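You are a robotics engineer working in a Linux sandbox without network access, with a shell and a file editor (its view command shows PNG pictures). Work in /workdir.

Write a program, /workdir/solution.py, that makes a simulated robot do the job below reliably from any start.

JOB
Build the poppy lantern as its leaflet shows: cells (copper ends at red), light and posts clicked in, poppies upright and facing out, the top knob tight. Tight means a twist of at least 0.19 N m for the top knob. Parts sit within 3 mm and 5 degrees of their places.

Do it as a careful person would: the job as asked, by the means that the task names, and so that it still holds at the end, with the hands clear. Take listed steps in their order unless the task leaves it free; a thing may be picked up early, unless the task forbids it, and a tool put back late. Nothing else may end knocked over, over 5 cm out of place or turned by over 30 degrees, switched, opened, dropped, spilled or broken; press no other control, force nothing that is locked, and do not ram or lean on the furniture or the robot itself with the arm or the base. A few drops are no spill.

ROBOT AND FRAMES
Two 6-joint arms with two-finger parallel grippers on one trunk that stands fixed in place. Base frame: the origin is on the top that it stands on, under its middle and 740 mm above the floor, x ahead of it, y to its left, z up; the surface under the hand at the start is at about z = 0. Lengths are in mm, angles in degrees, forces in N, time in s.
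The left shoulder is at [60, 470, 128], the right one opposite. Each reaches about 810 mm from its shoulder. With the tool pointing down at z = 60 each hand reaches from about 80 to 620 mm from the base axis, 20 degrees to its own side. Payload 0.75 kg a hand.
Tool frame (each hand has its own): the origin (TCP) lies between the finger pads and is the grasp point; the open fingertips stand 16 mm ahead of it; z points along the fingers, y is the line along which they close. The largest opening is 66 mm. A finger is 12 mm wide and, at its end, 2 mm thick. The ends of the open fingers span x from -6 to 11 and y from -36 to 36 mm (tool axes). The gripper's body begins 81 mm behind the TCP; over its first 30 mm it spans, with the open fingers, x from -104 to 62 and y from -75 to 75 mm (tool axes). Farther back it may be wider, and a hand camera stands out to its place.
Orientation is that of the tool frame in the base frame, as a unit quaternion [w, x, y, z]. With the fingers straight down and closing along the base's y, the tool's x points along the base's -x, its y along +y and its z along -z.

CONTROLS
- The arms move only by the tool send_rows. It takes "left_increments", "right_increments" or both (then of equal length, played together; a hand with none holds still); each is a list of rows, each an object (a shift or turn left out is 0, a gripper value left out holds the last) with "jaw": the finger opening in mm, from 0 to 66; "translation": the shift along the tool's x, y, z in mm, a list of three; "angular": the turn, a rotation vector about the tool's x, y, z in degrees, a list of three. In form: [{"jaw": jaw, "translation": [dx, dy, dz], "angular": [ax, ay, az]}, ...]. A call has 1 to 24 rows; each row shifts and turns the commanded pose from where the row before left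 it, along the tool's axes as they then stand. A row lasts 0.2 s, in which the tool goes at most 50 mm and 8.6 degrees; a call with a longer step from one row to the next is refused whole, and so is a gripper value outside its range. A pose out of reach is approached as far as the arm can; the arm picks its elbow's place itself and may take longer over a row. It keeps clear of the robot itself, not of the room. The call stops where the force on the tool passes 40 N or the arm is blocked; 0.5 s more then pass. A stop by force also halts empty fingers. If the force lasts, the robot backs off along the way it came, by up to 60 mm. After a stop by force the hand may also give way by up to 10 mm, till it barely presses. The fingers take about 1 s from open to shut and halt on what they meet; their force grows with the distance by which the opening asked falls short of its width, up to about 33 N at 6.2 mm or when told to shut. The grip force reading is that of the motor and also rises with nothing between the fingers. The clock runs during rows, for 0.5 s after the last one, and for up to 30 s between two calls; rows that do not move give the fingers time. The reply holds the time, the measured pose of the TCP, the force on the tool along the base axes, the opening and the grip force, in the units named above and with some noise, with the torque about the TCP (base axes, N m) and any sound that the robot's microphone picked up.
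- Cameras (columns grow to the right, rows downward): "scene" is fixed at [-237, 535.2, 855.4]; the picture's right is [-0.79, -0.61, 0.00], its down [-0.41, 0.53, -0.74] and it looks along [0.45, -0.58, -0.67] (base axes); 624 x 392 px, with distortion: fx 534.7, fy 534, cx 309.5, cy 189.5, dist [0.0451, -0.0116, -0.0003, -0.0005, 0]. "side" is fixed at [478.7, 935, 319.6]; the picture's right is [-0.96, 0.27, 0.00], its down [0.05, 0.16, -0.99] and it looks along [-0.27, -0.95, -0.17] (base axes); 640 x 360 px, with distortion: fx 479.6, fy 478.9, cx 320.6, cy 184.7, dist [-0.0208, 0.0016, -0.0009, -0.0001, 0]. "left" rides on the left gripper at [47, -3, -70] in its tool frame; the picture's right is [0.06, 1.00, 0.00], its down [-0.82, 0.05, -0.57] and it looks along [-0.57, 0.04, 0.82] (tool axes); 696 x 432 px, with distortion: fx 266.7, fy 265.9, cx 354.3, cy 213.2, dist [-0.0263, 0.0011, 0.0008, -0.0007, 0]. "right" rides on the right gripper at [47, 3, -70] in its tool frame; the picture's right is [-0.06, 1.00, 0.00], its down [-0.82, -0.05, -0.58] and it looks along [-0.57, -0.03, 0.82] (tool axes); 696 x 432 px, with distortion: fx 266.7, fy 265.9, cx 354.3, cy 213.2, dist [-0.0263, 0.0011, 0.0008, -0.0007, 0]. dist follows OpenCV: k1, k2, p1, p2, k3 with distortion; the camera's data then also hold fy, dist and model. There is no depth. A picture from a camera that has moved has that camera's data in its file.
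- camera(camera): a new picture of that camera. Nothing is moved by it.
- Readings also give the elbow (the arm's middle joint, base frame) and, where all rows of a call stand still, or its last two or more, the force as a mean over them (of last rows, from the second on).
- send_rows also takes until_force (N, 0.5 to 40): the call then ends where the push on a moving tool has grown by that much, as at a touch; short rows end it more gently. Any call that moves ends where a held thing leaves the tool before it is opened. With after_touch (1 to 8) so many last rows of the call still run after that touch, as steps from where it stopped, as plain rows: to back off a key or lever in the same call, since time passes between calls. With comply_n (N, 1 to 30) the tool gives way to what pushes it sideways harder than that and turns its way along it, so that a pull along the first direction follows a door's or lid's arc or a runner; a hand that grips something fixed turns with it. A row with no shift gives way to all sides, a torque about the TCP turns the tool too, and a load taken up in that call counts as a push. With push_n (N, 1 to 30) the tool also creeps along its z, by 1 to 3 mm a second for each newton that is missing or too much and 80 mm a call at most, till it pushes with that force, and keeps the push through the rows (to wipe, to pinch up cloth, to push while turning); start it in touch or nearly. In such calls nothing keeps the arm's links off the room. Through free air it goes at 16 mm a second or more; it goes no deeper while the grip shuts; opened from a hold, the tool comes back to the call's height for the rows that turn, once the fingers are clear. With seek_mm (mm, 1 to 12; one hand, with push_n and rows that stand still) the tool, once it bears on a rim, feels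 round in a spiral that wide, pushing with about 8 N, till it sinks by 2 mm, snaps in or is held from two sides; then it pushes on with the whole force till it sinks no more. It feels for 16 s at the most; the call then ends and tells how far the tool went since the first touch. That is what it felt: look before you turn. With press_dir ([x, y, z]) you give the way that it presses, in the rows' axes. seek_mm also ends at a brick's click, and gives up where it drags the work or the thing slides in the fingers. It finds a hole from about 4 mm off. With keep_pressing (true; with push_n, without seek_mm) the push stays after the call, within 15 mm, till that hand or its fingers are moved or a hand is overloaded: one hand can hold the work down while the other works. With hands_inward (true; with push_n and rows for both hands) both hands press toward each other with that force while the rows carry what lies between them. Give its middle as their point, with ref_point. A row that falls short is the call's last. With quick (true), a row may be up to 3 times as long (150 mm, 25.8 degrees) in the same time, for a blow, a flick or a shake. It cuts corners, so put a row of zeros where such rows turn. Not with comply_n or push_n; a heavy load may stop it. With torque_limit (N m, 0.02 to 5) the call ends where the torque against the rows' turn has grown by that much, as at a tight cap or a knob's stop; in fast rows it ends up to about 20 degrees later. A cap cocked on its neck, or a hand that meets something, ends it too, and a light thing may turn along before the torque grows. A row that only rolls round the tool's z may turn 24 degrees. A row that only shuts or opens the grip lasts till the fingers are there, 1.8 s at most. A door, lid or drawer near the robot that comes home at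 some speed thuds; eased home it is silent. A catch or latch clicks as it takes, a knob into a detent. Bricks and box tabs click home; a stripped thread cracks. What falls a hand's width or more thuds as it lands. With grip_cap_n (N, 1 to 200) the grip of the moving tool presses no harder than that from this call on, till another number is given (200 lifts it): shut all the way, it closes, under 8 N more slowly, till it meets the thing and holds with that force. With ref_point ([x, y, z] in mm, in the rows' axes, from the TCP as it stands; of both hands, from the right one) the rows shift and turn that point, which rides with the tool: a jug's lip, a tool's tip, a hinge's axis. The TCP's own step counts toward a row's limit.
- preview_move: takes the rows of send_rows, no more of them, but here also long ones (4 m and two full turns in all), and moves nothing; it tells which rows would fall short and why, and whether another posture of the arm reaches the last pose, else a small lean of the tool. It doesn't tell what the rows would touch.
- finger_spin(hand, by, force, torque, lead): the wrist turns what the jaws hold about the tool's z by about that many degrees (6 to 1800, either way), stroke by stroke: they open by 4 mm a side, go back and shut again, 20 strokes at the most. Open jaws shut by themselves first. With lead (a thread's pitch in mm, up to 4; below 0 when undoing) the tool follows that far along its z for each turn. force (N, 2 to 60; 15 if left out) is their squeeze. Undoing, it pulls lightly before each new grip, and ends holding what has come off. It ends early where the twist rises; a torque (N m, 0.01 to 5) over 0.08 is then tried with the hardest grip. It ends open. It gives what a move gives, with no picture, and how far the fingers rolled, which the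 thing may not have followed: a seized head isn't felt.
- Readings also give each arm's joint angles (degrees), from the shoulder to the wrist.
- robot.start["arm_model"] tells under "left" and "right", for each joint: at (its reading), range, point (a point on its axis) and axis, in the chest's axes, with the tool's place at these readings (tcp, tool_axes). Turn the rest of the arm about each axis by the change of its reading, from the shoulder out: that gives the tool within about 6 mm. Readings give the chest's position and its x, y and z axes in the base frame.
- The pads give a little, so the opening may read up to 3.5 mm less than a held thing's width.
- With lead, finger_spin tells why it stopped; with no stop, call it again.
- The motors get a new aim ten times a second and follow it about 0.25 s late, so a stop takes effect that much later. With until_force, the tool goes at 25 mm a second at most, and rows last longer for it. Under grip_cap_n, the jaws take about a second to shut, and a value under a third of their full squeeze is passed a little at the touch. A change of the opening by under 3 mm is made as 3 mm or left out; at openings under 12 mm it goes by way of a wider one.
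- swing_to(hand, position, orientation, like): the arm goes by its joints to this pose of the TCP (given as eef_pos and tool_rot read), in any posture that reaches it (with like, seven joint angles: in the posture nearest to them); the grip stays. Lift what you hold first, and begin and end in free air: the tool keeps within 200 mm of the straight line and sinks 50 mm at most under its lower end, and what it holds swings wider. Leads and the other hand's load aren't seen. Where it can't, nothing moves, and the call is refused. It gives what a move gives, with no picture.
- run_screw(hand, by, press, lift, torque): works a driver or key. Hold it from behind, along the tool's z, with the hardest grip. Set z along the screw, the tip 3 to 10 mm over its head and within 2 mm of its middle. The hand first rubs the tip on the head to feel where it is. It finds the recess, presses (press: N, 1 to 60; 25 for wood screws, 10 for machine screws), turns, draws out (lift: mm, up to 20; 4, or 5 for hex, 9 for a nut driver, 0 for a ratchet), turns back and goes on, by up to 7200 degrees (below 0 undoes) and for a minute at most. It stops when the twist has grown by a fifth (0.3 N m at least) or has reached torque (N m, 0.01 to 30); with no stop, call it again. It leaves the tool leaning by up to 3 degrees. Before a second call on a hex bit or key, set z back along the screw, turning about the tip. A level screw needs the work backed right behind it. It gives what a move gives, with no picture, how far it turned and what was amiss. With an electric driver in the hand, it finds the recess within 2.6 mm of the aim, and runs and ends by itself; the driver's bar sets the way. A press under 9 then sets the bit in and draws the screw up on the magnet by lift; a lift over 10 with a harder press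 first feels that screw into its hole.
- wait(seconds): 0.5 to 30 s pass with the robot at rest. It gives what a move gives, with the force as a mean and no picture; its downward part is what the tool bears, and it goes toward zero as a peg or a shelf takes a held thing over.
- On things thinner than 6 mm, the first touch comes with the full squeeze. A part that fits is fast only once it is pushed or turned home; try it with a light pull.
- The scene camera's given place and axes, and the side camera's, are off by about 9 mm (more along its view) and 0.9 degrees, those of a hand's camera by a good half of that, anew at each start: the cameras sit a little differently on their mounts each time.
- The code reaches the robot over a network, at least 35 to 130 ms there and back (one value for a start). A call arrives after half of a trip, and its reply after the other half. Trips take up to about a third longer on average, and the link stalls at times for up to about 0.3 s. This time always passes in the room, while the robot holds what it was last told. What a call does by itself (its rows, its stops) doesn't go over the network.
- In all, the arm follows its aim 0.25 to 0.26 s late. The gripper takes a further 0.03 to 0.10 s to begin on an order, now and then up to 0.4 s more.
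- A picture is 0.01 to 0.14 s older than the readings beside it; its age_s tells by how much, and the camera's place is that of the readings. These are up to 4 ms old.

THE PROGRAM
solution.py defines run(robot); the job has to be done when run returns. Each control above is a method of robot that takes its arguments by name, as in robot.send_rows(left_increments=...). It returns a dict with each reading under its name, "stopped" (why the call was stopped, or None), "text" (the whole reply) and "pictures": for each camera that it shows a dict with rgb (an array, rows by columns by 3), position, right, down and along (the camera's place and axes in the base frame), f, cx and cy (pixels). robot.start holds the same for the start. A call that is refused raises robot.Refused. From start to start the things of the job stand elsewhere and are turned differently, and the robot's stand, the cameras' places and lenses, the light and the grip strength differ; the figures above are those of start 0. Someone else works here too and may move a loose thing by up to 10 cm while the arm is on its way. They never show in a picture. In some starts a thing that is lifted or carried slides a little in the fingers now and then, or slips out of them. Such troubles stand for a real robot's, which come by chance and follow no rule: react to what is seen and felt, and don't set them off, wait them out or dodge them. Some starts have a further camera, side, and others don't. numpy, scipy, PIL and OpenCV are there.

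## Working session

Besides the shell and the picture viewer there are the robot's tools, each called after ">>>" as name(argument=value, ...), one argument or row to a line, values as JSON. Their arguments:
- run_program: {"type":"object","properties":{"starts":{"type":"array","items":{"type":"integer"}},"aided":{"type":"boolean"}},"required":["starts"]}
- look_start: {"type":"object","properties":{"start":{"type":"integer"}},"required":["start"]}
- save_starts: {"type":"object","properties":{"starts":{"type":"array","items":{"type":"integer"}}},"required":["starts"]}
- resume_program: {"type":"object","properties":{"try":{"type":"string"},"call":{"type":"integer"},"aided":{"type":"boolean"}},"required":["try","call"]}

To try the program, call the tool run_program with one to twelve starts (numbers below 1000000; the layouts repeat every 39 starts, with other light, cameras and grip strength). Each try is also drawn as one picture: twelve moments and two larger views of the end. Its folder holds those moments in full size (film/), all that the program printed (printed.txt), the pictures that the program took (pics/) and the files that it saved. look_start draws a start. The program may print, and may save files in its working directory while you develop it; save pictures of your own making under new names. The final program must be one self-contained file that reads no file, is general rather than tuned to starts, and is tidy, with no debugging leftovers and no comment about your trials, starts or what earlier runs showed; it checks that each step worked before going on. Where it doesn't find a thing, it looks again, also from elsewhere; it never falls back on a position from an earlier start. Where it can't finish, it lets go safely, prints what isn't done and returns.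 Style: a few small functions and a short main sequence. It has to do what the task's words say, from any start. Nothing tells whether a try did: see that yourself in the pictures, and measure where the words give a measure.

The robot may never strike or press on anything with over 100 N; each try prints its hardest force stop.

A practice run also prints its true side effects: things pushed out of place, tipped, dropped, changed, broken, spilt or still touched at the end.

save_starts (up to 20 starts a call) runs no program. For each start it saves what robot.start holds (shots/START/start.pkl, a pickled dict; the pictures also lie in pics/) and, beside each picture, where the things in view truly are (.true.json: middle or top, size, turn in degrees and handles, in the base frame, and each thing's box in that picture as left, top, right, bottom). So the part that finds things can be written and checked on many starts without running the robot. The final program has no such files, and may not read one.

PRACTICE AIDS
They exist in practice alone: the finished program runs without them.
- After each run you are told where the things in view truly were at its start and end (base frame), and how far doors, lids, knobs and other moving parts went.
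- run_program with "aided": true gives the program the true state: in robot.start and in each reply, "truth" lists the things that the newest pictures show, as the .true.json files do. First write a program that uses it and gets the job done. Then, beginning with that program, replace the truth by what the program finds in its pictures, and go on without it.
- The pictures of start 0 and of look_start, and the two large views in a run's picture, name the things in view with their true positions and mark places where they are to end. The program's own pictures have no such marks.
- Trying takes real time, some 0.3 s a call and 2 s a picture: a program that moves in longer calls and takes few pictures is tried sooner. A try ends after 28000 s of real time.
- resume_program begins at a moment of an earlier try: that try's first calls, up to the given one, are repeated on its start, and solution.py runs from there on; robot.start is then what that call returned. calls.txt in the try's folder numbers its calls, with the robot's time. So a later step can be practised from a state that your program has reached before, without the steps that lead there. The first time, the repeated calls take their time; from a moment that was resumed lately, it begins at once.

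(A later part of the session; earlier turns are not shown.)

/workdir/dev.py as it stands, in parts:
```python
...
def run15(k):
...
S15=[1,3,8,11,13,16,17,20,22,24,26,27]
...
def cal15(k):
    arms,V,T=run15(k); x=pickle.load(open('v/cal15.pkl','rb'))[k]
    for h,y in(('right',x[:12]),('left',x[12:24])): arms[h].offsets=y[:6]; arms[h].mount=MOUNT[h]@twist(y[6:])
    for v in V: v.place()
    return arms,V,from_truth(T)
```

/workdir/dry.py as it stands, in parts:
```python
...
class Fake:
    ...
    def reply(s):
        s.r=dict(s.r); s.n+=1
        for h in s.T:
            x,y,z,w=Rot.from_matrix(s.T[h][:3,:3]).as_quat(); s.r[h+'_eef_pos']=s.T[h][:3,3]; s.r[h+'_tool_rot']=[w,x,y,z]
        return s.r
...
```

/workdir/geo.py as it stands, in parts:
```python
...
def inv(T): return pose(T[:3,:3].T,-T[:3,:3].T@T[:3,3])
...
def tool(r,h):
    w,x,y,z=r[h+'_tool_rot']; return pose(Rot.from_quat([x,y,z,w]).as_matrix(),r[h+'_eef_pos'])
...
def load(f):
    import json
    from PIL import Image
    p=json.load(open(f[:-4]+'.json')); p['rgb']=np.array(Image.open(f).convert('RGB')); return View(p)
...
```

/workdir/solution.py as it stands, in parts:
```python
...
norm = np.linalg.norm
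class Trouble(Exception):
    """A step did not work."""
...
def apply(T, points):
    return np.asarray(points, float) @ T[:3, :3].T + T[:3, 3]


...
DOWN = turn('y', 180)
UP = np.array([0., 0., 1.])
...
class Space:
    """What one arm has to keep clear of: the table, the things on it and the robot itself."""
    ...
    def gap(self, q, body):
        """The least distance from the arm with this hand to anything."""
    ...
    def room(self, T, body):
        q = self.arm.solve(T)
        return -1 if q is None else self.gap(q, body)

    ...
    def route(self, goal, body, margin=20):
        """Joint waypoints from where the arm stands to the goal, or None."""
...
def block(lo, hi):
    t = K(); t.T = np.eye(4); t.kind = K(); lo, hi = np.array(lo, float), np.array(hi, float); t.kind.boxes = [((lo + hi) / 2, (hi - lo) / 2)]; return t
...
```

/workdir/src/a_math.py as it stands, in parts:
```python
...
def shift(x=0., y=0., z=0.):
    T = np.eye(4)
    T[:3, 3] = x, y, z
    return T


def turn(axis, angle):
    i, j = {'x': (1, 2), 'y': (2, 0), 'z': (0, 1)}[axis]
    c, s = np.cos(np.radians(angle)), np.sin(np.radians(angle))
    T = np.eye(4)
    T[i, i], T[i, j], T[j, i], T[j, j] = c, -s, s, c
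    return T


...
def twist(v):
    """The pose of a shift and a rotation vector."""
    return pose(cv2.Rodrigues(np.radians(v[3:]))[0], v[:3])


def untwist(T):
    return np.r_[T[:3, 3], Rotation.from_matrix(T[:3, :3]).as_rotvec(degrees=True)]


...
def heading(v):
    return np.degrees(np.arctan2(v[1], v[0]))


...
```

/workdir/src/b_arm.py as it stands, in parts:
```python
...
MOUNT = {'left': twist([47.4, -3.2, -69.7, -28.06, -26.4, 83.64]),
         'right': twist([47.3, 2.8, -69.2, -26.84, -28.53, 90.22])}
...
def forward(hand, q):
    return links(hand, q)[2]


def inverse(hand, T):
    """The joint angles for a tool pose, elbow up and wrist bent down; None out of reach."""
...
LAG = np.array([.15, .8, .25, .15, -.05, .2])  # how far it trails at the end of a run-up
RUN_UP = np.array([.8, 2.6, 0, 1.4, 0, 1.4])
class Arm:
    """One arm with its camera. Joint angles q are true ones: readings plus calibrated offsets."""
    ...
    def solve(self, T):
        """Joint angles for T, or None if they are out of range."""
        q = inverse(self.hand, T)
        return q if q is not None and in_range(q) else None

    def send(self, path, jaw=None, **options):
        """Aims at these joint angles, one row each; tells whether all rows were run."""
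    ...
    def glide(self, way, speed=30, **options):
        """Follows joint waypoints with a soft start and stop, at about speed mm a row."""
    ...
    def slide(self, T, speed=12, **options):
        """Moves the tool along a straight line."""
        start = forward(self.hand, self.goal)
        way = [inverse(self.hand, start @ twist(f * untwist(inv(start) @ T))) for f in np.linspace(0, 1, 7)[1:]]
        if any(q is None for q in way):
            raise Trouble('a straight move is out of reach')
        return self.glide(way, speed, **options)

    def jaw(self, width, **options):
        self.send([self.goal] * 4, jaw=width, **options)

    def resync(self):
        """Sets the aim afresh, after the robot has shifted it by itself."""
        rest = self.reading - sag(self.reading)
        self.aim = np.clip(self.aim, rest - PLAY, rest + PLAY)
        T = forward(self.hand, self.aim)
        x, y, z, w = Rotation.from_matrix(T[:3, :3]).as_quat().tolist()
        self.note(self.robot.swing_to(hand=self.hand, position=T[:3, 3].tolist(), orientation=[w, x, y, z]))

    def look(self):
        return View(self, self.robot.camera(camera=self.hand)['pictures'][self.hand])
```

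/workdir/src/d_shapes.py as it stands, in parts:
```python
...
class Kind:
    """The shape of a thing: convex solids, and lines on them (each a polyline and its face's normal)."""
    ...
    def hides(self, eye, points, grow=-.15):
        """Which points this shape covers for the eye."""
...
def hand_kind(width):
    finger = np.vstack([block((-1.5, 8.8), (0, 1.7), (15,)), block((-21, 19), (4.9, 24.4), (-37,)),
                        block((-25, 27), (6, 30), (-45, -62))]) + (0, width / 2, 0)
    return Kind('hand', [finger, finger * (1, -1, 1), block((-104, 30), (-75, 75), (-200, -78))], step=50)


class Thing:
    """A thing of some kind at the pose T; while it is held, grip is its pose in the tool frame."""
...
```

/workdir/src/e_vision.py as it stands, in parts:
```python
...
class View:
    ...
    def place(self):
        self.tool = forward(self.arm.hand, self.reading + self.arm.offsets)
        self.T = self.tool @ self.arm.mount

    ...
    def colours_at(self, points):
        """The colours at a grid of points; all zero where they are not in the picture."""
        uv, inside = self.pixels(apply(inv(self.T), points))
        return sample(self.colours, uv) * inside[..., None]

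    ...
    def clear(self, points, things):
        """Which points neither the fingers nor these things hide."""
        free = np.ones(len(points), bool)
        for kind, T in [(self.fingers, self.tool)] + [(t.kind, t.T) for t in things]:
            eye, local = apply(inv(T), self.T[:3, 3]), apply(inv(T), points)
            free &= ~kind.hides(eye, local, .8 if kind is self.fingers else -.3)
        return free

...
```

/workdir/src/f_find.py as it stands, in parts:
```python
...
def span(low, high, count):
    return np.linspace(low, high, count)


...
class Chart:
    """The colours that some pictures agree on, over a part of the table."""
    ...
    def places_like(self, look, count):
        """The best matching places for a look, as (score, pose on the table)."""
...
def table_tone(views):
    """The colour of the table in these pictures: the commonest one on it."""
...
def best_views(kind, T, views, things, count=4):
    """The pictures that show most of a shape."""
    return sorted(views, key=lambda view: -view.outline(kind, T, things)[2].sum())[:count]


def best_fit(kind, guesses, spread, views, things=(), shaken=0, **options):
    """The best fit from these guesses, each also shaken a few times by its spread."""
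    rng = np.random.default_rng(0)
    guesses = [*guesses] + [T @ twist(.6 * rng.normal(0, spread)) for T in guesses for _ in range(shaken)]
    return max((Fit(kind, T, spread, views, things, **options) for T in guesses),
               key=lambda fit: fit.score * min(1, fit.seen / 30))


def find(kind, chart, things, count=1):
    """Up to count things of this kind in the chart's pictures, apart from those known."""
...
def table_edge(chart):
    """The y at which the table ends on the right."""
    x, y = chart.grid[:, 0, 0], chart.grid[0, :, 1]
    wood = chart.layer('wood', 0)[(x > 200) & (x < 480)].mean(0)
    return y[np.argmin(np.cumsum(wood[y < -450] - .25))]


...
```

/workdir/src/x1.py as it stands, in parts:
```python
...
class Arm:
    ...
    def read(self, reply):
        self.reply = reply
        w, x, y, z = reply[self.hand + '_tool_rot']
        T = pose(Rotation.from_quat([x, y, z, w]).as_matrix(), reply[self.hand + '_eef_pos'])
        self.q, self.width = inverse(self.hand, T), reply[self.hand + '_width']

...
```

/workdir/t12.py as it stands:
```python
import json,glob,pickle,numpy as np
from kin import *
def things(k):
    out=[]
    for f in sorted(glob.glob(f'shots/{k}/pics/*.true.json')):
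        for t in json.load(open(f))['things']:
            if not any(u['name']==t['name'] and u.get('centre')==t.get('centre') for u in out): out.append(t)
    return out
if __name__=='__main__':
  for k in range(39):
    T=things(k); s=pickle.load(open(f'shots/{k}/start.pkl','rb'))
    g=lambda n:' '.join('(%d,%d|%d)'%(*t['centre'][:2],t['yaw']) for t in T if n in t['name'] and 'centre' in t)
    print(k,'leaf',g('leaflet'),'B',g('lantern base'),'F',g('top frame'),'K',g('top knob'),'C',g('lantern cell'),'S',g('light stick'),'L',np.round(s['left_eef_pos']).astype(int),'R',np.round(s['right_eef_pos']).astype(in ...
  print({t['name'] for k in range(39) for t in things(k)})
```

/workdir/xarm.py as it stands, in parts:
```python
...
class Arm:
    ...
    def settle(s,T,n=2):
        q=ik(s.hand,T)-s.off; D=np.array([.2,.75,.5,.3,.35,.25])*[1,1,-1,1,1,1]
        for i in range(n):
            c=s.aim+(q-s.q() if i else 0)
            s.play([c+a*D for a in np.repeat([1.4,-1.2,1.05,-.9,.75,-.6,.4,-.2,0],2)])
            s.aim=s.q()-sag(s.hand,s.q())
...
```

```bash
cd /workdir && cat > src/g_calibrate.py <<'E'
# ---------------------------------------------------------------- calibration

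TABLE = (-30, -620), (600, 260)
JOINT_ERROR, MOUNT_ERROR = [1.5, 1.5, 1.5, 3, 3, 3], [5, 5, 5, .5, .5, .5]


def sight_base(view, near):
    """The base as one uncalibrated picture shows it, within 15 cm of a place."""
    chart = Chart([view], near[:2] - 150, near[:2] + 150)
    (_, place), = chart.places_like(LOOKS[BASE], 1)
    return best_fit(BASE, [place, place @ QUARTERS[1]], (6, 6, 10, 3, 3, 4), [view], shaken=2,
                    reaches=(14, 8, 4, 2.5), slack=.01)


def adjust(arms, sights, base):
    """Sets the arms' joint offsets and camera mounts so that all sights of the base agree.

    Returns the base's pose and the misfit of each sight.
    """
    terms = []
    for view, fit in sights:
        quarter = turn('z', 90 * round(heading((inv(base) @ fit.T)[:2, 0]) / 90))
        noise = np.linalg.inv(fit.sure) + np.diag([.2, .2, .2, .07, .07, .07]) ** 2
        terms.append((view, inv(fit.T) @ view.T, quarter, np.linalg.inv(np.linalg.cholesky(noise))))
    spread = np.r_[40, 40, 10, np.tile(JOINT_ERROR + MOUNT_ERROR, len(arms))]

    def misfit(x):
        for arm, own in zip(arms, x[3:].reshape(-1, 12)):
            arm.offsets, arm.mount = own[:6], MOUNT[arm.hand] @ twist(own[6:])
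        T = base @ shift(*x[:2]) @ turn('z', x[2])
        for view, *_ in terms:
            view.place()
        return np.concatenate([W @ untwist(seen @ inv(view.T) @ T @ Q) for view, seen, Q, W in terms] + [x / spread])

    x = least_squares(misfit, np.zeros(len(spread)), loss='soft_l1', x_scale=spread, max_nfev=25).x
    return base @ shift(*x[:2]) @ turn('z', x[2]), norm(misfit(x)[:-len(x)].reshape(-1, 6), axis=1)


def calibrate(arms, views, base):
    """Calibrates the arms on pictures of the base; returns its pose, or None if the pictures disagree."""
    sights = [(view, sight_base(view, base[:3, 3])) for view in views]
    for _ in range(2):
        sights = [(view, fit) for view, fit in sights if fit.score > .58 and fit.seen > 100]
        if any(sum(view.arm is arm for view, _ in sights) < 6 for arm in arms):
            return None
        base, misfit = adjust(arms, sights, base)
        DEBUG.append(misfit)
        for view in views:
            view.place()
        sights = [(view, Fit(BASE, base, (3, 3, 3, 1, 1, 1), [view], reaches=(10, 5, 2.5), slack=.01))
                  for view in views]
    return base


E
cat > t26.py <<'E'
from dev import *
cal=pickle.load(open('v/cal15.pkl','rb'))
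for k in map(int,sys.argv[1:]) if sys.argv[1:] else S15:
    arms,V,T=run15(k); t0=time.time(); sv=[v for v in V if v.tag=='survey']; b=T['lantern base'][-1]
    for a in arms.values(): a.wood=table_tone([v for v in sv if v.arm is a])
    (m,B),(m2,_)=Chart([v for v in sv if v.arm.hand=='right'],*TABLE).places_like(LOOKS[BASE],2); DEBUG.clear()
    B1=calibrate(list(arms.values()),V,B); Bt=shift(*b['centre'][:2])@turn('z',b['yaw'])
    print(k,'%.2f %.2f'%(m,m2),untwist(inv(Bt)@B)[[0,1,5]],untwist(inv(Bt)@B1)[[0,1,5]],[(len(d),np.median(d).round(1),d.max().round(1)) for d in DEBUG],round(time.time()-t0))
    print('    ',np.r_[arms['right'].offsets,untwist(inv(MOUNT['right'])@arms['right'].mount)]-cal[k][:12])
E
python t26.py
```

```text
1 0.83 0.59 [13.13  3.54  0.  ] [-0.67  5.   -0.06] [(24, np.float64(2.4), np.float64(9.3)), (25, np.float64(2.3), np.float64(5.4))] 10
     [-0.06  0.02  0.    0.02 -0.04 -0.13 -0.51  0.25 -0.04  0.01  0.06  0.04]
3 0.82 0.48 [ 1.74  3.74 -1.  ] [-0.3   0.49  0.47] [(24, np.float64(2.1), np.float64(3.6)), (24, np.float64(1.9), np.float64(3.4))] 9
     [ 0.04 -0.01  0.01 -0.01  0.05  0.04  0.28 -0.45  0.24 -0.06 -0.06 -0.04]
8 1.01 0.51 [ 1.26 -1.84 -3.  ] [-2.44  1.35 -0.08] [(21, np.float64(2.1), np.float64(4.4)), (21, np.float64(1.8), np.float64(4.3))] 8
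     [ 0.13  0.14 -0.04 -0.01  0.09  0.02  0.34 -0.03 -0.3  -0.03 -0.06 -0.03]
11 0.94 0.47 [-7.39 11.81 -3.  ] [ 0.31  0.87 -0.65] [(21, np.float64(2.4), np.float64(15.6)), (24, np.float64(2.4), np.float64(15.6))] 9
     [ 0.03 -0.05  0.02 -0.04  0.02  0.02  0.26 -0.7   0.19 -0.12 -0.05 -0.04]
13 0.92 0.49 [-5.54  7.09  0.  ] [-1.59  4.63  0.6 ] [(20, np.float64(2.4), np.float64(5.3)), (21, np.float64(2.2), np.float64(4.8))] 8
     [ 0.02 -0.04  0.03 -0.05 -0.06 -0.02 -0.14 -0.75 -0.13 -0.14  0.01  0.01]
16 0.71 0.50 [  1.78 -21.3    4.  ] [ 2.57  5.44 -0.  ] [(22, np.float64(2.7), np.float64(4.5)), (24, np.float64(2.8), np.float64(4.5))] 9
     [-0.13  0.13 -0.17 -0.03  0.06 -0.05 -0.26 -0.3  -0.23 -0.08  0.03  0.02]
17 0.76 0.51 [ 9.94  6.8  -4.  ] [-0.72  2.89 -0.03] [(20, np.float64(1.8), np.float64(4.3)), (23, np.float64(1.8), np.float64(4.0))] 8
     [-0.06 -0.03 -0.03 -0.01 -0.03 -0.05 -0.29 -0.5   0.3  -0.05  0.04  0.03]
20 1.09 0.60 [ 0.07 -1.    2.  ] [-0.56  2.96  0.36] [(23, np.float64(2.6), np.float64(9.7)), (24, np.float64(2.4), np.float64(7.6))] 9
     [-0.07 -0.01 -0.02  0.01  0.07 -0.    0.47 -0.32  0.04 -0.05 -0.08 -0.05]
22 0.69 0.48 [ -3.88 -24.04   0.  ] [ 3.33 -1.21 -0.41] [(21, np.float64(3.5), np.float64(7.5)), (24, np.float64(3.4), np.float64(8.0))] 9
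     [ 0.05 -0.05  0.03 -0.02  0.02  0.    0.46 -0.46  0.09 -0.07 -0.07 -0.05]
24 0.92 0.53 [ 4.06 -0.72 -2.  ] [-1.71  1.75 -0.32] [(22, np.float64(2.4), np.float64(5.6)), (24, np.float64(2.5), np.float64(5.3))] 9
     [-0.08 -0.02 -0.02 -0.01 -0.02 -0.03 -0.54 -0.21  0.6   0.01  0.08  0.06]
26 1.04 0.57 [ 6. -8.  0.] [ 4.78 -1.47  0.21] [(23, np.float64(2.1), np.float64(3.5)), (24, np.float64(2.1), np.float64(3.6))] 8
     [-0.05 -0.05 -0.01 -0.01 -0.03 -0.07  0.27 -0.53  0.25 -0.07 -0.05 -0.04]
27 0.72 0.52 [-22.18  -2.84  -1.  ] [ 2.65 -4.47 -0.57] [(23, np.float64(2.0), np.float64(3.8)), (23, np.float64(2.0), np.float64(3.7))] 8
     [-0.01  0.03 -0.04 -0.04 -0.   -0.05 -0.1  -0.29  0.06 -0.05 -0.   -0.  ]
```

```bash
cd /workdir && cat src/x1.py | tail -45
```

```text
    def swing(self, aim):
        T = forward(self.hand, aim)
        x, y, z, w = Rotation.from_matrix(T[:3, :3]).as_quat()
        self.read(self.robot.swing_to(hand=self.hand, position=T[:3, 3].tolist(), orientation=[float(v) for v in (w, x, y, z)]))
        self.aim = aim

    def send(self, aims, **options):
        rows = []
        for aim in aims:
            d = untwist(inv(forward(self.hand, self.aim)) @ forward(self.hand, aim))
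            d = np.r_[d[:3].round(1), d[3:].round(2)]
            rows.append({'translation': d[:3].tolist(), 'angular': d[3:].tolist()})
            self.aim = inverse(self.hand, forward(self.hand, self.aim) @ twist(d))
        for i in range(0, len(rows), 24):
            self.read(self.robot.send_rows(**{self.hand + '_increments': rows[i:i + 24]}, **options))
            if self.reply['stopped']: print('stopped', self.reply['stopped'])

    def glide(self, aim, n=None):
        n = n or int(max(norm(forward(self.hand, aim)[:3, 3] - forward(self.hand, self.aim)[:3, 3]) / 20, np.abs(aim - self.aim).sum() / 5)) + 2
        a = self.aim
        self.send([a + (aim - a) * (1 - np.cos(np.pi * (i + 1) / n)) / 2 for i in range(n)])





def run(robot):
    np.set_printoptions(suppress=True, linewidth=200, precision=2)
    L, R = Arm(robot, 'left'), Arm(robot, 'right'); log = []; rng = np.random.default_rng(0)
    L.glide(inverse('left', shift(300, 380, 300) @ DOWN)); R.swing(R.aim)
    for k in range(24):
        T = shift(rng.uniform(180, 330), rng.uniform(-250, -60), rng.uniform(160, 220)) @ turn('z', rng.uniform(-90, 90)) @ DOWN
        goal = inverse('right', T); tip = lambda q: apply(forward('right', q), [0, 0, 100]) - apply(T, [0, 0, 100])
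        d = (goal - inverse('right', shift(z=10) @ T)) / 10
        B = np.array([.8, 2.6, 0, 1.4, 0, 1.4]) + 10 * d
        prof = [[1, 1, .8, .6, .4, .2, 0], [1, 1, .8, .6, .42, .27, .15, .06, 0], [1, 1, .6, .2, 0]][k % 3]
        c = goal - sag(goal) + [.1, .6, .3, .2, -.2, .2]; R.glide(c - B); E = []
        for i in range(4):
            R.send([c - B * f for f in prof]); E.append(tip(R.q)); c = c + goal - R.q
        R.send([c + 4 * d - B * f for f in prof]); E.append(tip(R.q) + [0, 0, 4])
        R.send([c + (4 + i) * d for i in (1, 2, 3, 4)]); E.append(tip(R.q) + [0, 0, 8])
        log.append(E); print(k % 3, *np.round(E, 1), c - goal + sag(goal))
    log = np.array(log)
    for m in range(3): print(m, 'lateral rms', np.sqrt((log[m::3, :, :2] ** 2).sum(2).mean(0)), 'z', np.sqrt((log[m::3, :, 2] ** 2).mean(0)))
```

```bash
cd /workdir && python - <<'E'
s=open('src/b_arm.py').read()
s=s.replace('''    def jaw(self, width, **options):''','''    def settle(self, T, tip, tolerance):
        """Comes down to T, again and again in the same way, till the point tip is that near its place."""
        q, above = inverse(self.hand, T), inverse(self.hand, shift(z=10) @ T)
        if q is None or above is None:
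            raise Trouble('a place is out of reach')
        back, lead = above - q - RUN_UP, LAG.copy()
        self.glide([q + lead + back], 15)
        for attempt in range(6):
            self.send([q + lead + f * back for f in (1, 1, .8, .6, .42, .27, .15, .06, 0)])
            miss = apply(T, tip) - apply(self.T, tip)
            log('   settle', miss, q - self.q)  #dev
            if norm(miss * (1, 1, .3)) < tolerance * (1 + .2 * attempt):
                break
            lead += (q - self.q) / (1 + .4 * attempt)
        return lead

    def jaw(self, width, **options):''')
open('src/b_arm.py','w').write(s)
E
cat > src/h_bench.py <<'E'
# ---------------------------------------------------------------- moving about and looking

PARK = {'left': shift(300, 400, 300) @ DOWN, 'right': shift(320, -400, 290) @ DOWN}
SURVEY = {'right': [(330, -420, 90), (290, -300, 90), (340, -200, 90), (210, -90, 90), (180, -130, -90),
                    (340, -190, -90), (280, -280, -90)],
          'left': [(330, 140, -90), (200, 80, -90), (280, 60, 90)]}
UNSEEN = Kind('unseen', [block((60, 700), (-400, 400), (0, 130)), block((200, 700), (-600, 600), (0, 130)),
                         block((530, 800), (-600, 700), (0, 280)), block((-400, 900), (-900, -560), (0, 900))], step=999)
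BEYOND = Kind('beyond', [block((150, 800), (250, 800), (0, 70)), block((520, 800), (200, 800), (0, 280))], step=999)


def view_pose(point, distance, bearing, slope, roll):
    """The tool pose whose camera sees a point from that bearing and slope, clear of the fingers."""
    return (shift(*point) @ turn('z', bearing) @ turn('y', slope) @ DOWN @ turn('z', roll) @ turn('y', 16)
            @ shift(.276 * distance - 47, 0, 70 - .961 * distance))


def travel(a, b):
    return norm((a - b) * (2, 1.5, 1.5, 1.2, 1.2, .5))


class Bench:
    """The two arms, and what is known of the things on the table."""

    def __init__(self, robot):
        self.robot, self.arms = robot, [Arm(robot, 'right'), Arm(robot, 'left')]
        self.things, self.rng = [Thing(UNSEEN, np.eye(4))], np.random.default_rng(0)
        self.base = self.chart = None

    def other(self, arm):
        return self.arms[arm is self.arms[0]]

    def of_kind(self, kind):
        return [t for t in self.things if t.kind is kind]

    def besides(self, thing):
        return [t for t in self.things if t is not thing]

    def go(self, arm, T):
        """Moves the tool to T through free space; the other arm makes way if need be."""
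        goal, other, body = arm.solve(T), self.other(arm), Space.body(arm.width, arm.load)
        if goal is None:
            raise Trouble('a place is out of reach')
        space = Space(arm, self.things, other)
        free = space.gap(goal, body) >= min(30, Space(arm, self.things).gap(goal, body))
        way = space.route(goal, body) if free else None
        if way is None and T is not PARK[arm.hand]:
            self.go(other, PARK[other.hand])
            way = Space(arm, self.things, other).route(goal, body)
        if way is None or not arm.glide(way):
            raise Trouble(f'the {arm.hand} arm found no free way')

    def viewpoints(self, arm, point, distances, slopes, ignore=None, count=60):
        """Free tool poses, with their joint angles, from which the camera has the point in sight."""
        space, body, found = Space(arm, self.things, self.other(arm)), Space.body(arm.width, arm.load), []
        for _ in range(60 * count):
            T = view_pose(point, *self.rng.uniform(*np.transpose([distances, (-180, 180), slopes, (-60, 60)])))
            q = arm.solve(T)
            if q is not None and space.gap(q, body) > 25:
                eye = (T @ arm.mount)[:3, 3]
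                if not any(t.kind.hides(apply(inv(t.T), eye), apply(inv(t.T), [point]))[0]
                           for t in self.things if t is not ignore and t.kind is not UNSEEN):
                    found.append((T, q))
            if len(found) == count:
                break
        return found

    def look_from(self, arm, T):
        self.go(arm, T)
        return arm.look()

    def overview(self, arm):
        views = [self.look_from(arm, shift(x, y, 270) @ turn('z', yaw) @ DOWN) for x, y, yaw in SURVEY[arm.hand]]
        arm.wood = table_tone(views)
        return views

    def circle(self, arm, point, count=8):
        """Pictures of a point from postures that differ as much as they can."""
        self.go(self.other(arm), PARK[self.other(arm).hand])
        choice = self.viewpoints(arm, point, (200, 330), (0, 50), count=150)
        chosen = sorted(choice, key=lambda c: travel(c[1], arm.q))[:1]
        while len(chosen) < min(count, len(choice)):
            chosen.append(max(choice, key=lambda c: min(travel(c[1], q) for _, q in chosen)))
        return [self.look_from(arm, T) for T, _ in sorted(chosen, key=lambda c: -c[1][5])]

    def survey(self):
        """Calibrates the arms and finds everything on the table."""
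        right, left = self.arms
        for arm in left, right:
            self.go(arm, PARK[arm.hand])
            arm.resync()
        views = self.overview(right)
        (_, base), = Chart(views, *TABLE).places_like(LOOKS[BASE], 1)
        close = self.circle(right, base[:3, 3] + 21 * UP)
        self.go(right, PARK['right'])
        views += self.overview(left)
        close += self.circle(left, base[:3, 3] + 21 * UP)
        self.go(left, PARK['left'])
        if calibrate(self.arms, views + close, base) is None:
            raise Trouble('the cameras could not be calibrated')
        self.chart = Chart(views, *TABLE)
        things = [Thing(WALL, shift(y=table_edge(self.chart))), Thing(BEYOND, np.eye(4))]
        for kind, count in (BASE, 1), (STAND, 1), (RACK, 1), (ROOF, 1), (FRAME, 1), (LEAFLET, 1), (KNOB, 1), (CELL, 2), (STICK, 1):
            things += find(kind, self.chart, things, count)
        self.things, (self.base,) = things, [t for t in things if t.kind is BASE]
        stand, rack = self.of_kind(STAND)[0], self.of_kind(RACK)[0]
        self.things += [Thing(POST, stand.T @ shift(0, y, 19)) for y in POST_SOCKETS]
        self.things += [Thing(PANE, rack.T @ shift(x, 0, 6.5)) for x in RACK_SLOTS]
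        for pane in self.of_kind(PANE):
            others = self.besides(pane)
            pane.T = best_fit(PANE, [pane.T @ turn('y', a) for a in (-3, 0, 3)], (1, 1, .5, .3, 1.5, 1),
                              best_views(PANE, pane.T, views + close, others, 6), others, reaches=(5, 3, 2.5)).T
            if poppy_side(pane, views + close, others) < 0:
                pane.T = pane.T @ QUARTERS[2]
        for t in self.things: log(t.kind.name, t.middle, heading(t.T[:2, 0]), t.T[:3, 2])  #dev


def poppy_side(pane, views, things):
    """How much redder a pane's front is than its back."""
    points = apply(pane.T, block((0,), span(-16, 16, 5), span(48, 72, 5)))
    sums = np.full((2, 2), (0, 3.))
    for view in views:
        toward = view.T[:3, 3] - points[12]
        facing = toward @ pane.T[:3, 0] / norm(toward)
        seen = view.colours_at(points[None])[0] * view.clear(points, things)[:, None]
        sums[int(facing < 0)] += seen[:, [0, -1]].sum(0) * max(0, abs(facing) - .12)
    front, back = sums[:, 0] / sums[:, 1]
    log('poppy', front, back, sums[:, 1])  #dev
    return front - back


E
cat > src/x_dev.py <<'E'
import pickle, time, traceback
np.set_printoptions(suppress=True, linewidth=250, precision=2)
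REC = []
def log(*a): print(*[np.round(x, 2) if isinstance(x, (float, np.floating)) else x for x in a], flush=True)
class Spy:
    def __init__(s, robot): s.robot, s.start, s.Refused, s.n, s.known = robot, robot.start, robot.Refused, 0, set(robot.start)
    def __getattr__(s, name):
        def call(**k):
            r = getattr(s.robot, name)(**k); s.n += 1; s.last = r
            extra = {a: b for a, b in r.items() if a not in s.known and a != 'truth'}
            if extra or r.get('stopped'): log('   CALL', s.n, name, r.get('stopped'), extra)
            return r
        return call
def keep(tag, views, items):
    REC.append((tag, [(cv2.imencode('.png', v.rgb)[1], v.arm.hand, v.T.copy(), v.tool.copy(), v.focus, v.centre, v.dist, v.arm.width, v.arm.wood, v.arm.mount) for v in views], [(t.kind.name, t.T.copy()) for t in items]))
def run(robot):
    spy = Spy(robot)
    try: main(spy)
    except Exception: traceback.print_exc(file=__import__('sys').stdout)
    pickle.dump(REC, open('rec.pkl', 'wb'))
E
cat > src/y3.py <<'E'
def grasp(point, depth, yaw=0, lean=0):
    return shift(*point) @ turn('z', yaw) @ turn('y', lean) @ DOWN @ shift(-3, 0, -depth)
def state(arm, ref):
    r = arm.reply; h = arm.hand
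    return untwist(arm.T @ inv(ref))[3:], arm.T[:3, 3] - ref[:3, 3], 'F', np.array(r[h + '_wrist_force']), 'w', arm.width, r[h + '_gripper_force']
def xpick(B, arm, t, goal, Gs, width, spread, depth, lift):
    S = Space(arm, B.besides(t)); body = Space.body(width + 12); C = []
    for G in Gs:
        for g in goal:
            if min(S.room(shift(z=z) @ T @ G, body) for T in (t.T, g) for z in (0, 30, 70)) > .2:
                C.append((abs(arm.solve(t.T @ G)[5]) + abs(arm.solve(g @ G)[5]), G, g))
    if not C: log('no grasp', t.kind.name); return None
    _, G, g = min(C, key=lambda c: c[0])
    arm.jaw(66); B.go(arm, shift(z=90) @ t.T @ G); V = [arm.look()]
    f = best_fit(t.kind, [t.T], spread, V, B.besides(t), shaken=8); log('pick', t.kind.name, f.score, f.seen, untwist(inv(t.T) @ f.T)); t.T = f.T
    arm.jaw(width + 12)
    lead = arm.settle(shift(z=depth + 4) @ t.T @ G, (3, 0, 10), .7); V.append(arm.look())
    f = best_fit(t.kind, [t.T], np.array(spread) / 2, V, B.besides(t), shaken=4); log('  again', f.score, f.seen, untwist(inv(t.T) @ f.T)); t.T = f.T
    keep('pick ' + t.kind.name, V, [t])
    T = t.T @ G
    arm.glide([inverse(arm.hand, shift(z=z) @ T) + lead for z in np.linspace(depth + 4, 0, 4)[1:]], 5); log('  down', *state(arm, T))
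    arm.jaw(0); arm.send([arm.goal] * 3); log('  shut', *state(arm, T))
    t.grip = inv(arm.T) @ t.T; log('  grip', untwist(t.grip @ G)); B.things.remove(t); arm.load = t
    arm.slide(shift(z=lift) @ forward(arm.hand, arm.goal), 6); log('  up', *state(arm, T))
    v = arm.look(); f = Fit(t.kind, v.tool @ t.grip, (1.5, 1.5, 1.5, 2, 2, 2), [v], B.things, slack=.01); log('  in hand', f.score, f.seen, untwist(inv(v.tool) @ f.T @ inv(t.grip)))
    t.grip = inv(v.tool) @ f.T; t.T = f.T; keep('held', [v], [t])
    return g
def watch(B, arm, point):
    w = B.other(arm); C = B.viewpoints(w, point, (200, 300), (50, 75))
    hand = Thing(hand_kind(round(arm.width)), arm.T)
    if not C: log('no viewpoint'); return []
    T, q = min(C, key=lambda c: travel(c[1], w.q) + .5 * norm(c[0][:3, 3] - point)); return [B.look_from(w, T)]
def xplace(B, arm, goal, entry, tip, offset=(0, 0), over=12):
    t = arm.load; rel = inv(B.base.T) @ goal
    B.go(arm, shift(z=entry + 25) @ goal @ inv(t.grip))
    V = watch(B, arm, goal[:3, 3] + (entry + 10) * UP); V.append(arm.look()); t.T = arm.T @ t.grip
    hand = Thing(hand_kind(round(arm.width)), arm.T); blk = B.besides(B.base) + [t, hand]
    f = Fit(BASE, B.base.T, (2, 2, .3, .1, .1, 1), V, blk); log('  base', f.score, untwist(inv(B.base.T) @ f.T)); B.base.T = f.T; goal = f.T @ rel
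    for v in V:
        f = Fit(BASE, B.base.T, (.7, .7, .7, .25, .25, .25), [v], blk, reaches=(4, 2.5), slack=.01); A = B.base.T @ inv(f.T); log('  anchor', v.arm.hand, f.score, f.seen, untwist(inv(B.base.T) @ f.T))
        v.T, v.tool = A @ v.T, A @ v.tool
    for W in ([V[-1]], V[:1], V):
        f = Fit(t.kind, V[-1].tool @ t.grip, (1.5, 1.5, 1.5, 2, 2, 2), W, B.things + [hand], slack=.15); log('  load', len(W), f.score, f.seen, untwist(inv(V[-1].tool @ t.grip) @ f.T), np.sqrt(np.diag(np.linalg.inv(f.sure))))
    t.T = f.T; t.grip = inv(arm.T) @ f.T; keep('hover', V, [t, B.base])
    T = shift(*offset) @ goal @ inv(t.grip); lead = arm.settle(shift(z=entry + 3) @ T, apply(t.grip, tip), .35)
    aim = lambda z: inverse(arm.hand, shift(z=z) @ T) + lead
    if entry > 20: arm.glide([aim(z) for z in np.linspace(entry, 16, 5)], 4); log('  in', *state(arm, T))
    z0 = min(entry, 14)
    for z in np.arange(z0, -over, -2):
        arm.send([aim(z + 1), aim(z)]); log('  z', z, *state(arm, T))
        if arm.reply['stopped']: break
    t.T = arm.T @ t.grip; keep('pushed', [B.other(arm).look(), arm.look()], [t, B.base])
    arm.send([aim(z) for z in np.linspace(-over, 0, 4)]); log('  eased', *state(arm, T))
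    arm.jaw(arm.width + 14); log('  open', *state(arm, T)); arm.load = None; t.T = goal; B.things.append(t)
    arm.slide(shift(z=70) @ T, 8); arm.jaw(66); V = [B.other(arm).look(), arm.look()]
    f = best_fit(t.kind, [goal], (2, 2, 3, 3, 3, 3), V, B.besides(t), shaken=6); log('  placed', f.score, f.seen, untwist(inv(goal) @ f.T)); t.T = f.T; keep('placed', V, [t, B.base])
def main(robot):
    B = Bench(robot); B.survey(); R, L = B.arms; log('calls', robot.n)
    for t, y, off in zip(B.of_kind(CELL), (-26, 26), ((0, 0), (0, 0))):
        t.T = t.T @ turn('x', -heading([t.T[2, 2], t.T[2, 1]]))
        g = xpick(B, R, t, [B.base.T @ shift(0, y, 34)], [grasp((0, 0, 0), 10, a) for a in (0, 180)], 14, (3, 3, 2, .01, 4, 4), 12, 30)
        if g is not None: xplace(B, R, g, 14, (0, 0, 0), off)
    for t, Q, off in zip(B.of_kind(POST)[::-1], QUARTERS, ((0, 0), (0, 0), (1, 0), (0, 2))):
        g = xpick(B, R, t, [B.base.T @ Q @ shift(46, 46, 26) @ S for S in QUARTERS], [grasp((0, 0, 82), 3, a) for a in (0, 90, 180, 270)], 16, (1.5, 1.5, .5, .7, .7, 2), 33, 35)
        if g is not None: xplace(B, R, g, 12, (0, 0, -12), off)
E
cat > build.sh <<'E'
#!/bin/bash
# build.sh y3  => dev build with that main
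cd /workdir; cat src/[a-w]_*.py src/x_dev.py src/$1.py > solution.py; python -c "import solution"
E
chmod +x build.sh; ./build.sh y3; sed -i "s#^exec(.*#log=lambda *a: None\nkeep=log\n&#" dev.py; python - <<'E'
import sys; sys.path.insert(0,'/workdir')
from dev import *
print(view_pose((0,0,0),250,30,20,10)@MOUNT['right'])
E
```

```text
[[ -0.3    0.95   0.02  72.31]
 [  0.95   0.3   -0.09  45.05]
 [ -0.09  -0.01  -1.   234.28]
 [  0.     0.     0.     1.  ]]
```

>>> run_program(
  starts=[0,1],
  aided=true,
)

```text
start 0: the program ran to its end; ended at 400 s after 236 calls; force stops 0; side effects: none; picture: runs/016_start0/film.png
truly, at the start (base frame, mm): lantern base middle [229.0, -102.0, 21.0], turned -97.0 degrees; poppy pane middle [135.0, 119.0, 52.0], turned -124.0 degrees; poppy pane middle [165.0, 98.0, 52.0], turned -124.0 degrees; poppy pane middle [199.0, 75.0, 52.0], turned -124.0 degrees; poppy pane middle [229.0, 55.0, 52.0], turned -124.0 degrees; top frame middle [373.0, -337.0, 24.0], turned -166.0 degrees; lantern roof middle [395.0, -104.0, 19.0], turned -91.0 degrees; lantern cell middle [90.0, -111.0, 7.0], turned 85.0 degrees; lantern cell middle [129.0, -312.0, 13.0], turned 145.0 degrees; light stick middle [408.0, -213.0, 10.0], turned -140.0 degrees; grooved post middle [238.0, -260.0, 65.0], turned -90.0 degrees; grooved post middle [238.0, -299.0, 65.0], turned -90.0 degrees; grooved post middle [237.0, -338.0, 65.0], turned -90.0 degrees; grooved post middle [237.0, -377.0, 65.0], turned -90.0 degrees; top knob middle [374.0, 98.0, 15.0], turned 141.0 degrees; spacer sleeve middle [360.0, 456.0, 26.0], turned 90.0 degrees
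truly, at the end (base frame, mm): lantern base middle [229.0, -102.0, 21.0], turned -96.0 degrees; poppy pane middle [135.0, 119.0, 52.0], turned -124.0 degrees; poppy pane middle [165.0, 98.0, 52.0], turned -124.0 degrees; poppy pane middle [199.0, 75.0, 52.0], turned -124.0 degrees; poppy pane middle [229.0, 55.0, 52.0], turned -124.0 degrees; top frame middle [373.0, -337.0, 24.0], turned -166.0 degrees; lantern roof middle [395.0, -104.0, 19.0], turned -91.0 degrees; lantern cell middle [90.0, -111.0, 7.0], turned 85.0 degrees; lantern cell middle [129.0, -311.0, 13.0], turned 143.0 degrees; light stick middle [408.0, -213.0, 10.0], turned -140.0 degrees; grooved post middle [270.0, -153.0, 73.0], turned -97.0 degrees; grooved post middle [280.0, -62.0, 73.0], turned -96.0 degrees; grooved post middle [189.0, -51.0, 73.0], turned -7.0 degrees; grooved post middle [173.0, -88.0, 36.0], turned 5.0 degrees; top knob middle [374.0, 98.0, 15.0], turned 141.0 degrees; panel rack middle [182.0, 87.0, 10.0], turned -124.0 degrees
  3.6 17.1] w 15.2 33.1
   CALL 220 send_rows None {"right joints allow a turn about the tool's z of": [180.0, -160.0]}
  z 6 [ 0.75 -0.37 -0.08] [ 0.57  2.76 13.15] F [ 1.   4.1 17.3] w 15.0 32.8
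   CALL 221 send_rows None {"right joints allow a turn about the tool's z of": [180.0, -160.0]}
  z 4 [ 1.15 -0.49 -0.08] [ 0.78  3.86 12.83] F [ 2.1  2.6 20.1] w 15.0 32.7
   CALL 222 send_rows None {"right joints allow a turn about the tool's z of": [180.0, -160.0]}
  z 2 [ 1.47 -0.51 -0.08] [ 0.99  5.05 12.91] F [ 0.4  1.2 22.7] w 15.2 33.2
   CALL 223 send_rows None {"right joints allow a turn about the tool's z of": [180.0, -160.0]}
  z 0 [ 1.87 -0.63 -0.08] [ 1.2   6.35 12.69] F [ 1.   5.7 26.6] w 15.2 32.9
   CALL 224 send_rows None {"right joints allow a turn about the tool's z of": [180.0, -160.0]}
  z -2 [ 2.1  -0.73 -0.08] [ 1.12  7.25 12.48] F [ 0.8  5.2 28.1] w 15.2 33.2
   CALL 225 send_rows None {"right joints allow a turn about the tool's z of": [180.0, -160.0]}
  z -4 [ 2.5  -0.84 -0.08] [ 1.43  8.45 12.16] F [ 0.   4.8 28.4] w 15.2 32.9
   CALL 226 send_rows None {"right joints allow a turn about the tool's z of": [180.0, -160.0]}
  z -6 [ 2.9  -0.95  0.09] [ 1.54  9.75 12.04] F [ 1.4  6.6 30.6] w 15.2 33.3
   CALL 227 send_rows None {"right joints allow a turn about the tool's z of": [180.0, -160.0]}
  z -8 [ 3.22 -0.98  0.09] [ 1.45 10.55 11.42] F [ 2.1  6.9 31. ] w 15.2 32.9
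   CALL 228 send_rows None {"right joints allow a turn about the tool's z of": [180.0, -160.0]}
  z -10 [ 3.62 -1.09  0.09] [ 1.67 11.85 10.9 ] F [ 1.   6.7 33.1] w 15.2 33.0
   CALL 229 camera None {'taken': ''}
   CALL 230 camera None {'taken': ''}
   CALL 231 send_rows None {"right joints allow a turn about the tool's z of": [180.0, -160.0]}
  eased [ 2.35 -0.67 -0.08] [ 0.71  7.36 10.47] F [-0.5 -1.6 14.1] w 15.2 33.3
   CALL 232 send_rows None {'left_mean force': [-1.28, 1.13, 1.42], 'right_mean force': [-0.21, 0.89, 3.13], "right joints allow a turn about the tool's z of": [180.0, -160.0]}
  open [ 0.37 -0.1   0.  ] [-0.75  1.37  0.25] F [-0.4  0.9  4. ] w 29.0 0.2
   CALL 233 send_rows None {"right joints allow a turn about the tool's z of": [180.0, -160.0]}
   CALL 234 send_rows None {'left_mean force': [-0.96, 1.09, 1.22], 'right_mean force': [1.61, 4.12, -4.06], "right joints allow a turn about the tool's z of": [180.0, -160.0]}
   CALL 235 camera None {'taken': ''}
   CALL 236 camera None {'taken': ''}
  placed 0.28 418.23 [-0.72 -0.17  1.3  -3.54  0.17  4.97]

start 1: the program ran to its end; ended at 420 s after 249 calls; force stops 0; side effects: none; picture: runs/016_start1/film.png
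truly, at the start (base frame, mm): lantern base middle [248.0, -205.0, 21.0], turned -88.0 degrees; poppy pane middle [157.0, -9.0, 52.0], turned -87.0 degrees; poppy pane middle [193.0, -7.0, 52.0], turned -87.0 degrees; poppy pane middle [234.0, -5.0, 52.0], turned -87.0 degrees; poppy pane middle [269.0, -3.0, 52.0], turned -87.0 degrees; top frame middle [396.0, -416.0, 24.0], turned -80.0 degrees; lantern roof middle [396.0, -213.0, 19.0], turned -97.0 degrees; lantern cell middle [40.0, -177.0, 7.0], turned 107.0 degrees; lantern cell middle [238.0, -348.0, 17.0], turned -87.0 degrees; light stick middle [137.0, -133.0, 10.0], turned 48.0 degrees; grooved post middle [285.0, -323.0, 65.0], turned -87.0 degrees; grooved post middle [286.0, -362.0, 65.0], turned -87.0 degrees; grooved post middle [288.0, -401.0, 65.0], turned -87.0 degrees; grooved post middle [290.0, -440.0, 65.0], turned -87.0 degrees; top knob middle [386.0, -14.0, 15.0], turned -117.0 degrees; fan guard middle [390.0, 450.0, 5.0], turned -90.0 degrees
truly, at the end (base frame, mm): lantern base middle [248.0, -205.0, 21.0], turned -88.0 degrees; poppy pane middle [157.0, -9.0, 52.0], turned -87.0 degrees; poppy pane middle [193.0, -7.0, 52.0], turned -87.0 degrees; poppy pane middle [234.0, -5.0, 52.0], turned -87.0 degrees; poppy pane middle [269.0, -3.0, 52.0], turned -87.0 degrees; top frame middle [396.0, -416.0, 24.0], turned -80.0 degrees; lantern roof middle [396.0, -213.0, 19.0], turned -97.0 degrees; lantern cell middle [40.0, -177.0, 7.0], turned 107.0 degrees; lantern cell middle [221.0, -353.0, 17.0], turned -88.0 degrees; light stick middle [137.0, -133.0, 10.0], turned 48.0 degrees; grooved post middle [353.0, -286.0, 8.0], turned 92.0 degrees; grooved post middle [292.0, -157.0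, 74.0], turned 2.0 degrees; grooved post middle [200.0, -160.0, 73.0], turned 2.0 degrees; grooved post middle [202.0, -214.0, 66.0], turned 6.0 degrees; top knob middle [386.0, -14.0, 15.0], turned -117.0 degrees; panel rack middle [213.0, -6.0, 10.0], turned -87.0 degrees
  4.1 17.4] w 14.8 31.1
   CALL 233 send_rows None {"right joints allow a turn about the tool's z of": [210.0, -130.0]}
  z 6 [ 0.75 -0.47 -0.15] [ 0.77  3.86 12.24] F [ 1.9  4.3 19.6] w 14.8 31.1
   CALL 234 send_rows None {"right joints allow a turn about the tool's z of": [210.0, -130.0]}
  z 4 [ 1.25 -0.78 -0.07] [ 0.67  5.56 11.98] F [ 2.6  4.8 21.6] w 14.8 31.0
   CALL 235 send_rows None {"right joints allow a turn about the tool's z of": [210.0, -130.0]}
  z 2 [ 1.73 -0.77 -0.17] [ 1.01  7.35 11.62] F [ 0.3  3.9 25.5] w 14.8 31.5
   CALL 236 send_rows None {"right joints allow a turn about the tool's z of": [210.0, -130.0]}
  z 0 [ 2.06 -0.93 -0.25] [ 1.01  8.24 11.56] F [ 0.5  5.8 26.3] w 14.8 30.4
   CALL 237 send_rows None {"right joints allow a turn about the tool's z of": [210.0, -130.0]}
  z -2 [ 2.46 -1.   -0.1 ] [ 0.83  9.84 10.79] F [-0.4  5.5 28.6] w 14.8 31.0
   CALL 238 send_rows None {"right joints allow a turn about the tool's z of": [210.0, -130.0]}
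  z -4 [ 2.87 -1.07 -0.11] [ 0.85 11.34 10.02] F [-1.4  4.1 30.8] w 15.0 31.2
   CALL 239 send_rows None {"right joints allow a turn about the tool's z of": [210.0, -130.0]}
  z -6 [ 3.12 -1.31  0.05] [ 0.54 12.34  9.34] F [-1.7  4.4 31.8] w 14.8 31.1
   CALL 240 send_rows None {"right joints allow a turn about the tool's z of": [210.0, -130.0]}
  z -8 [ 3.28 -1.31  0.04] [ 0.67 12.83  7.65] F [-1.8  4.7 32.5] w 15.0 30.3
   CALL 241 send_rows None {"right joints allow a turn about the tool's z of": [210.0, -130.0]}
  z -10 [ 3.28 -1.31  0.03] [ 0.78 13.23  5.94] F [-2.3  3.9 31.8] w 15.0 31.2
   CALL 242 camera None {'taken': ''}
   CALL 243 camera None {'taken': ''}
   CALL 244 send_rows None {"right joints allow a turn about the tool's z of": [210.0, -130.0]}
  eased [ 1.48 -0.71  0.23] [-0.7   7.17  4.68] F [ 1.2  5.4 11.8] w 14.8 31.0
   CALL 245 send_rows None {'left_mean force': [3.7, -4.29, -1.62], 'right_mean force': [-0.43, 0.51, 2.76], "right joints allow a turn about the tool's z of": [210.0, -130.0]}
  open [ 0.17 -0.09  0.07] [-1.81  2.19 -0.86] F [-0.1  0.9  2.9] w 28.9 0.0
   CALL 246 send_rows None {"right joints allow a turn about the tool's z of": [210.0, -130.0]}
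   CALL 247 send_rows None {'left_mean force': [2.51, -2.67, -1.7], 'right_mean force': [-0.06, -0.14, -1.45], "right joints allow a turn about the tool's z of": [210.0, -130.0]}
   CALL 248 camera None {'taken': ''}
   CALL 249 camera None {'taken': ''}
  placed 0.3 439.1 [-1.37  3.37 -2.77 -0.85  0.96  0.31]
```

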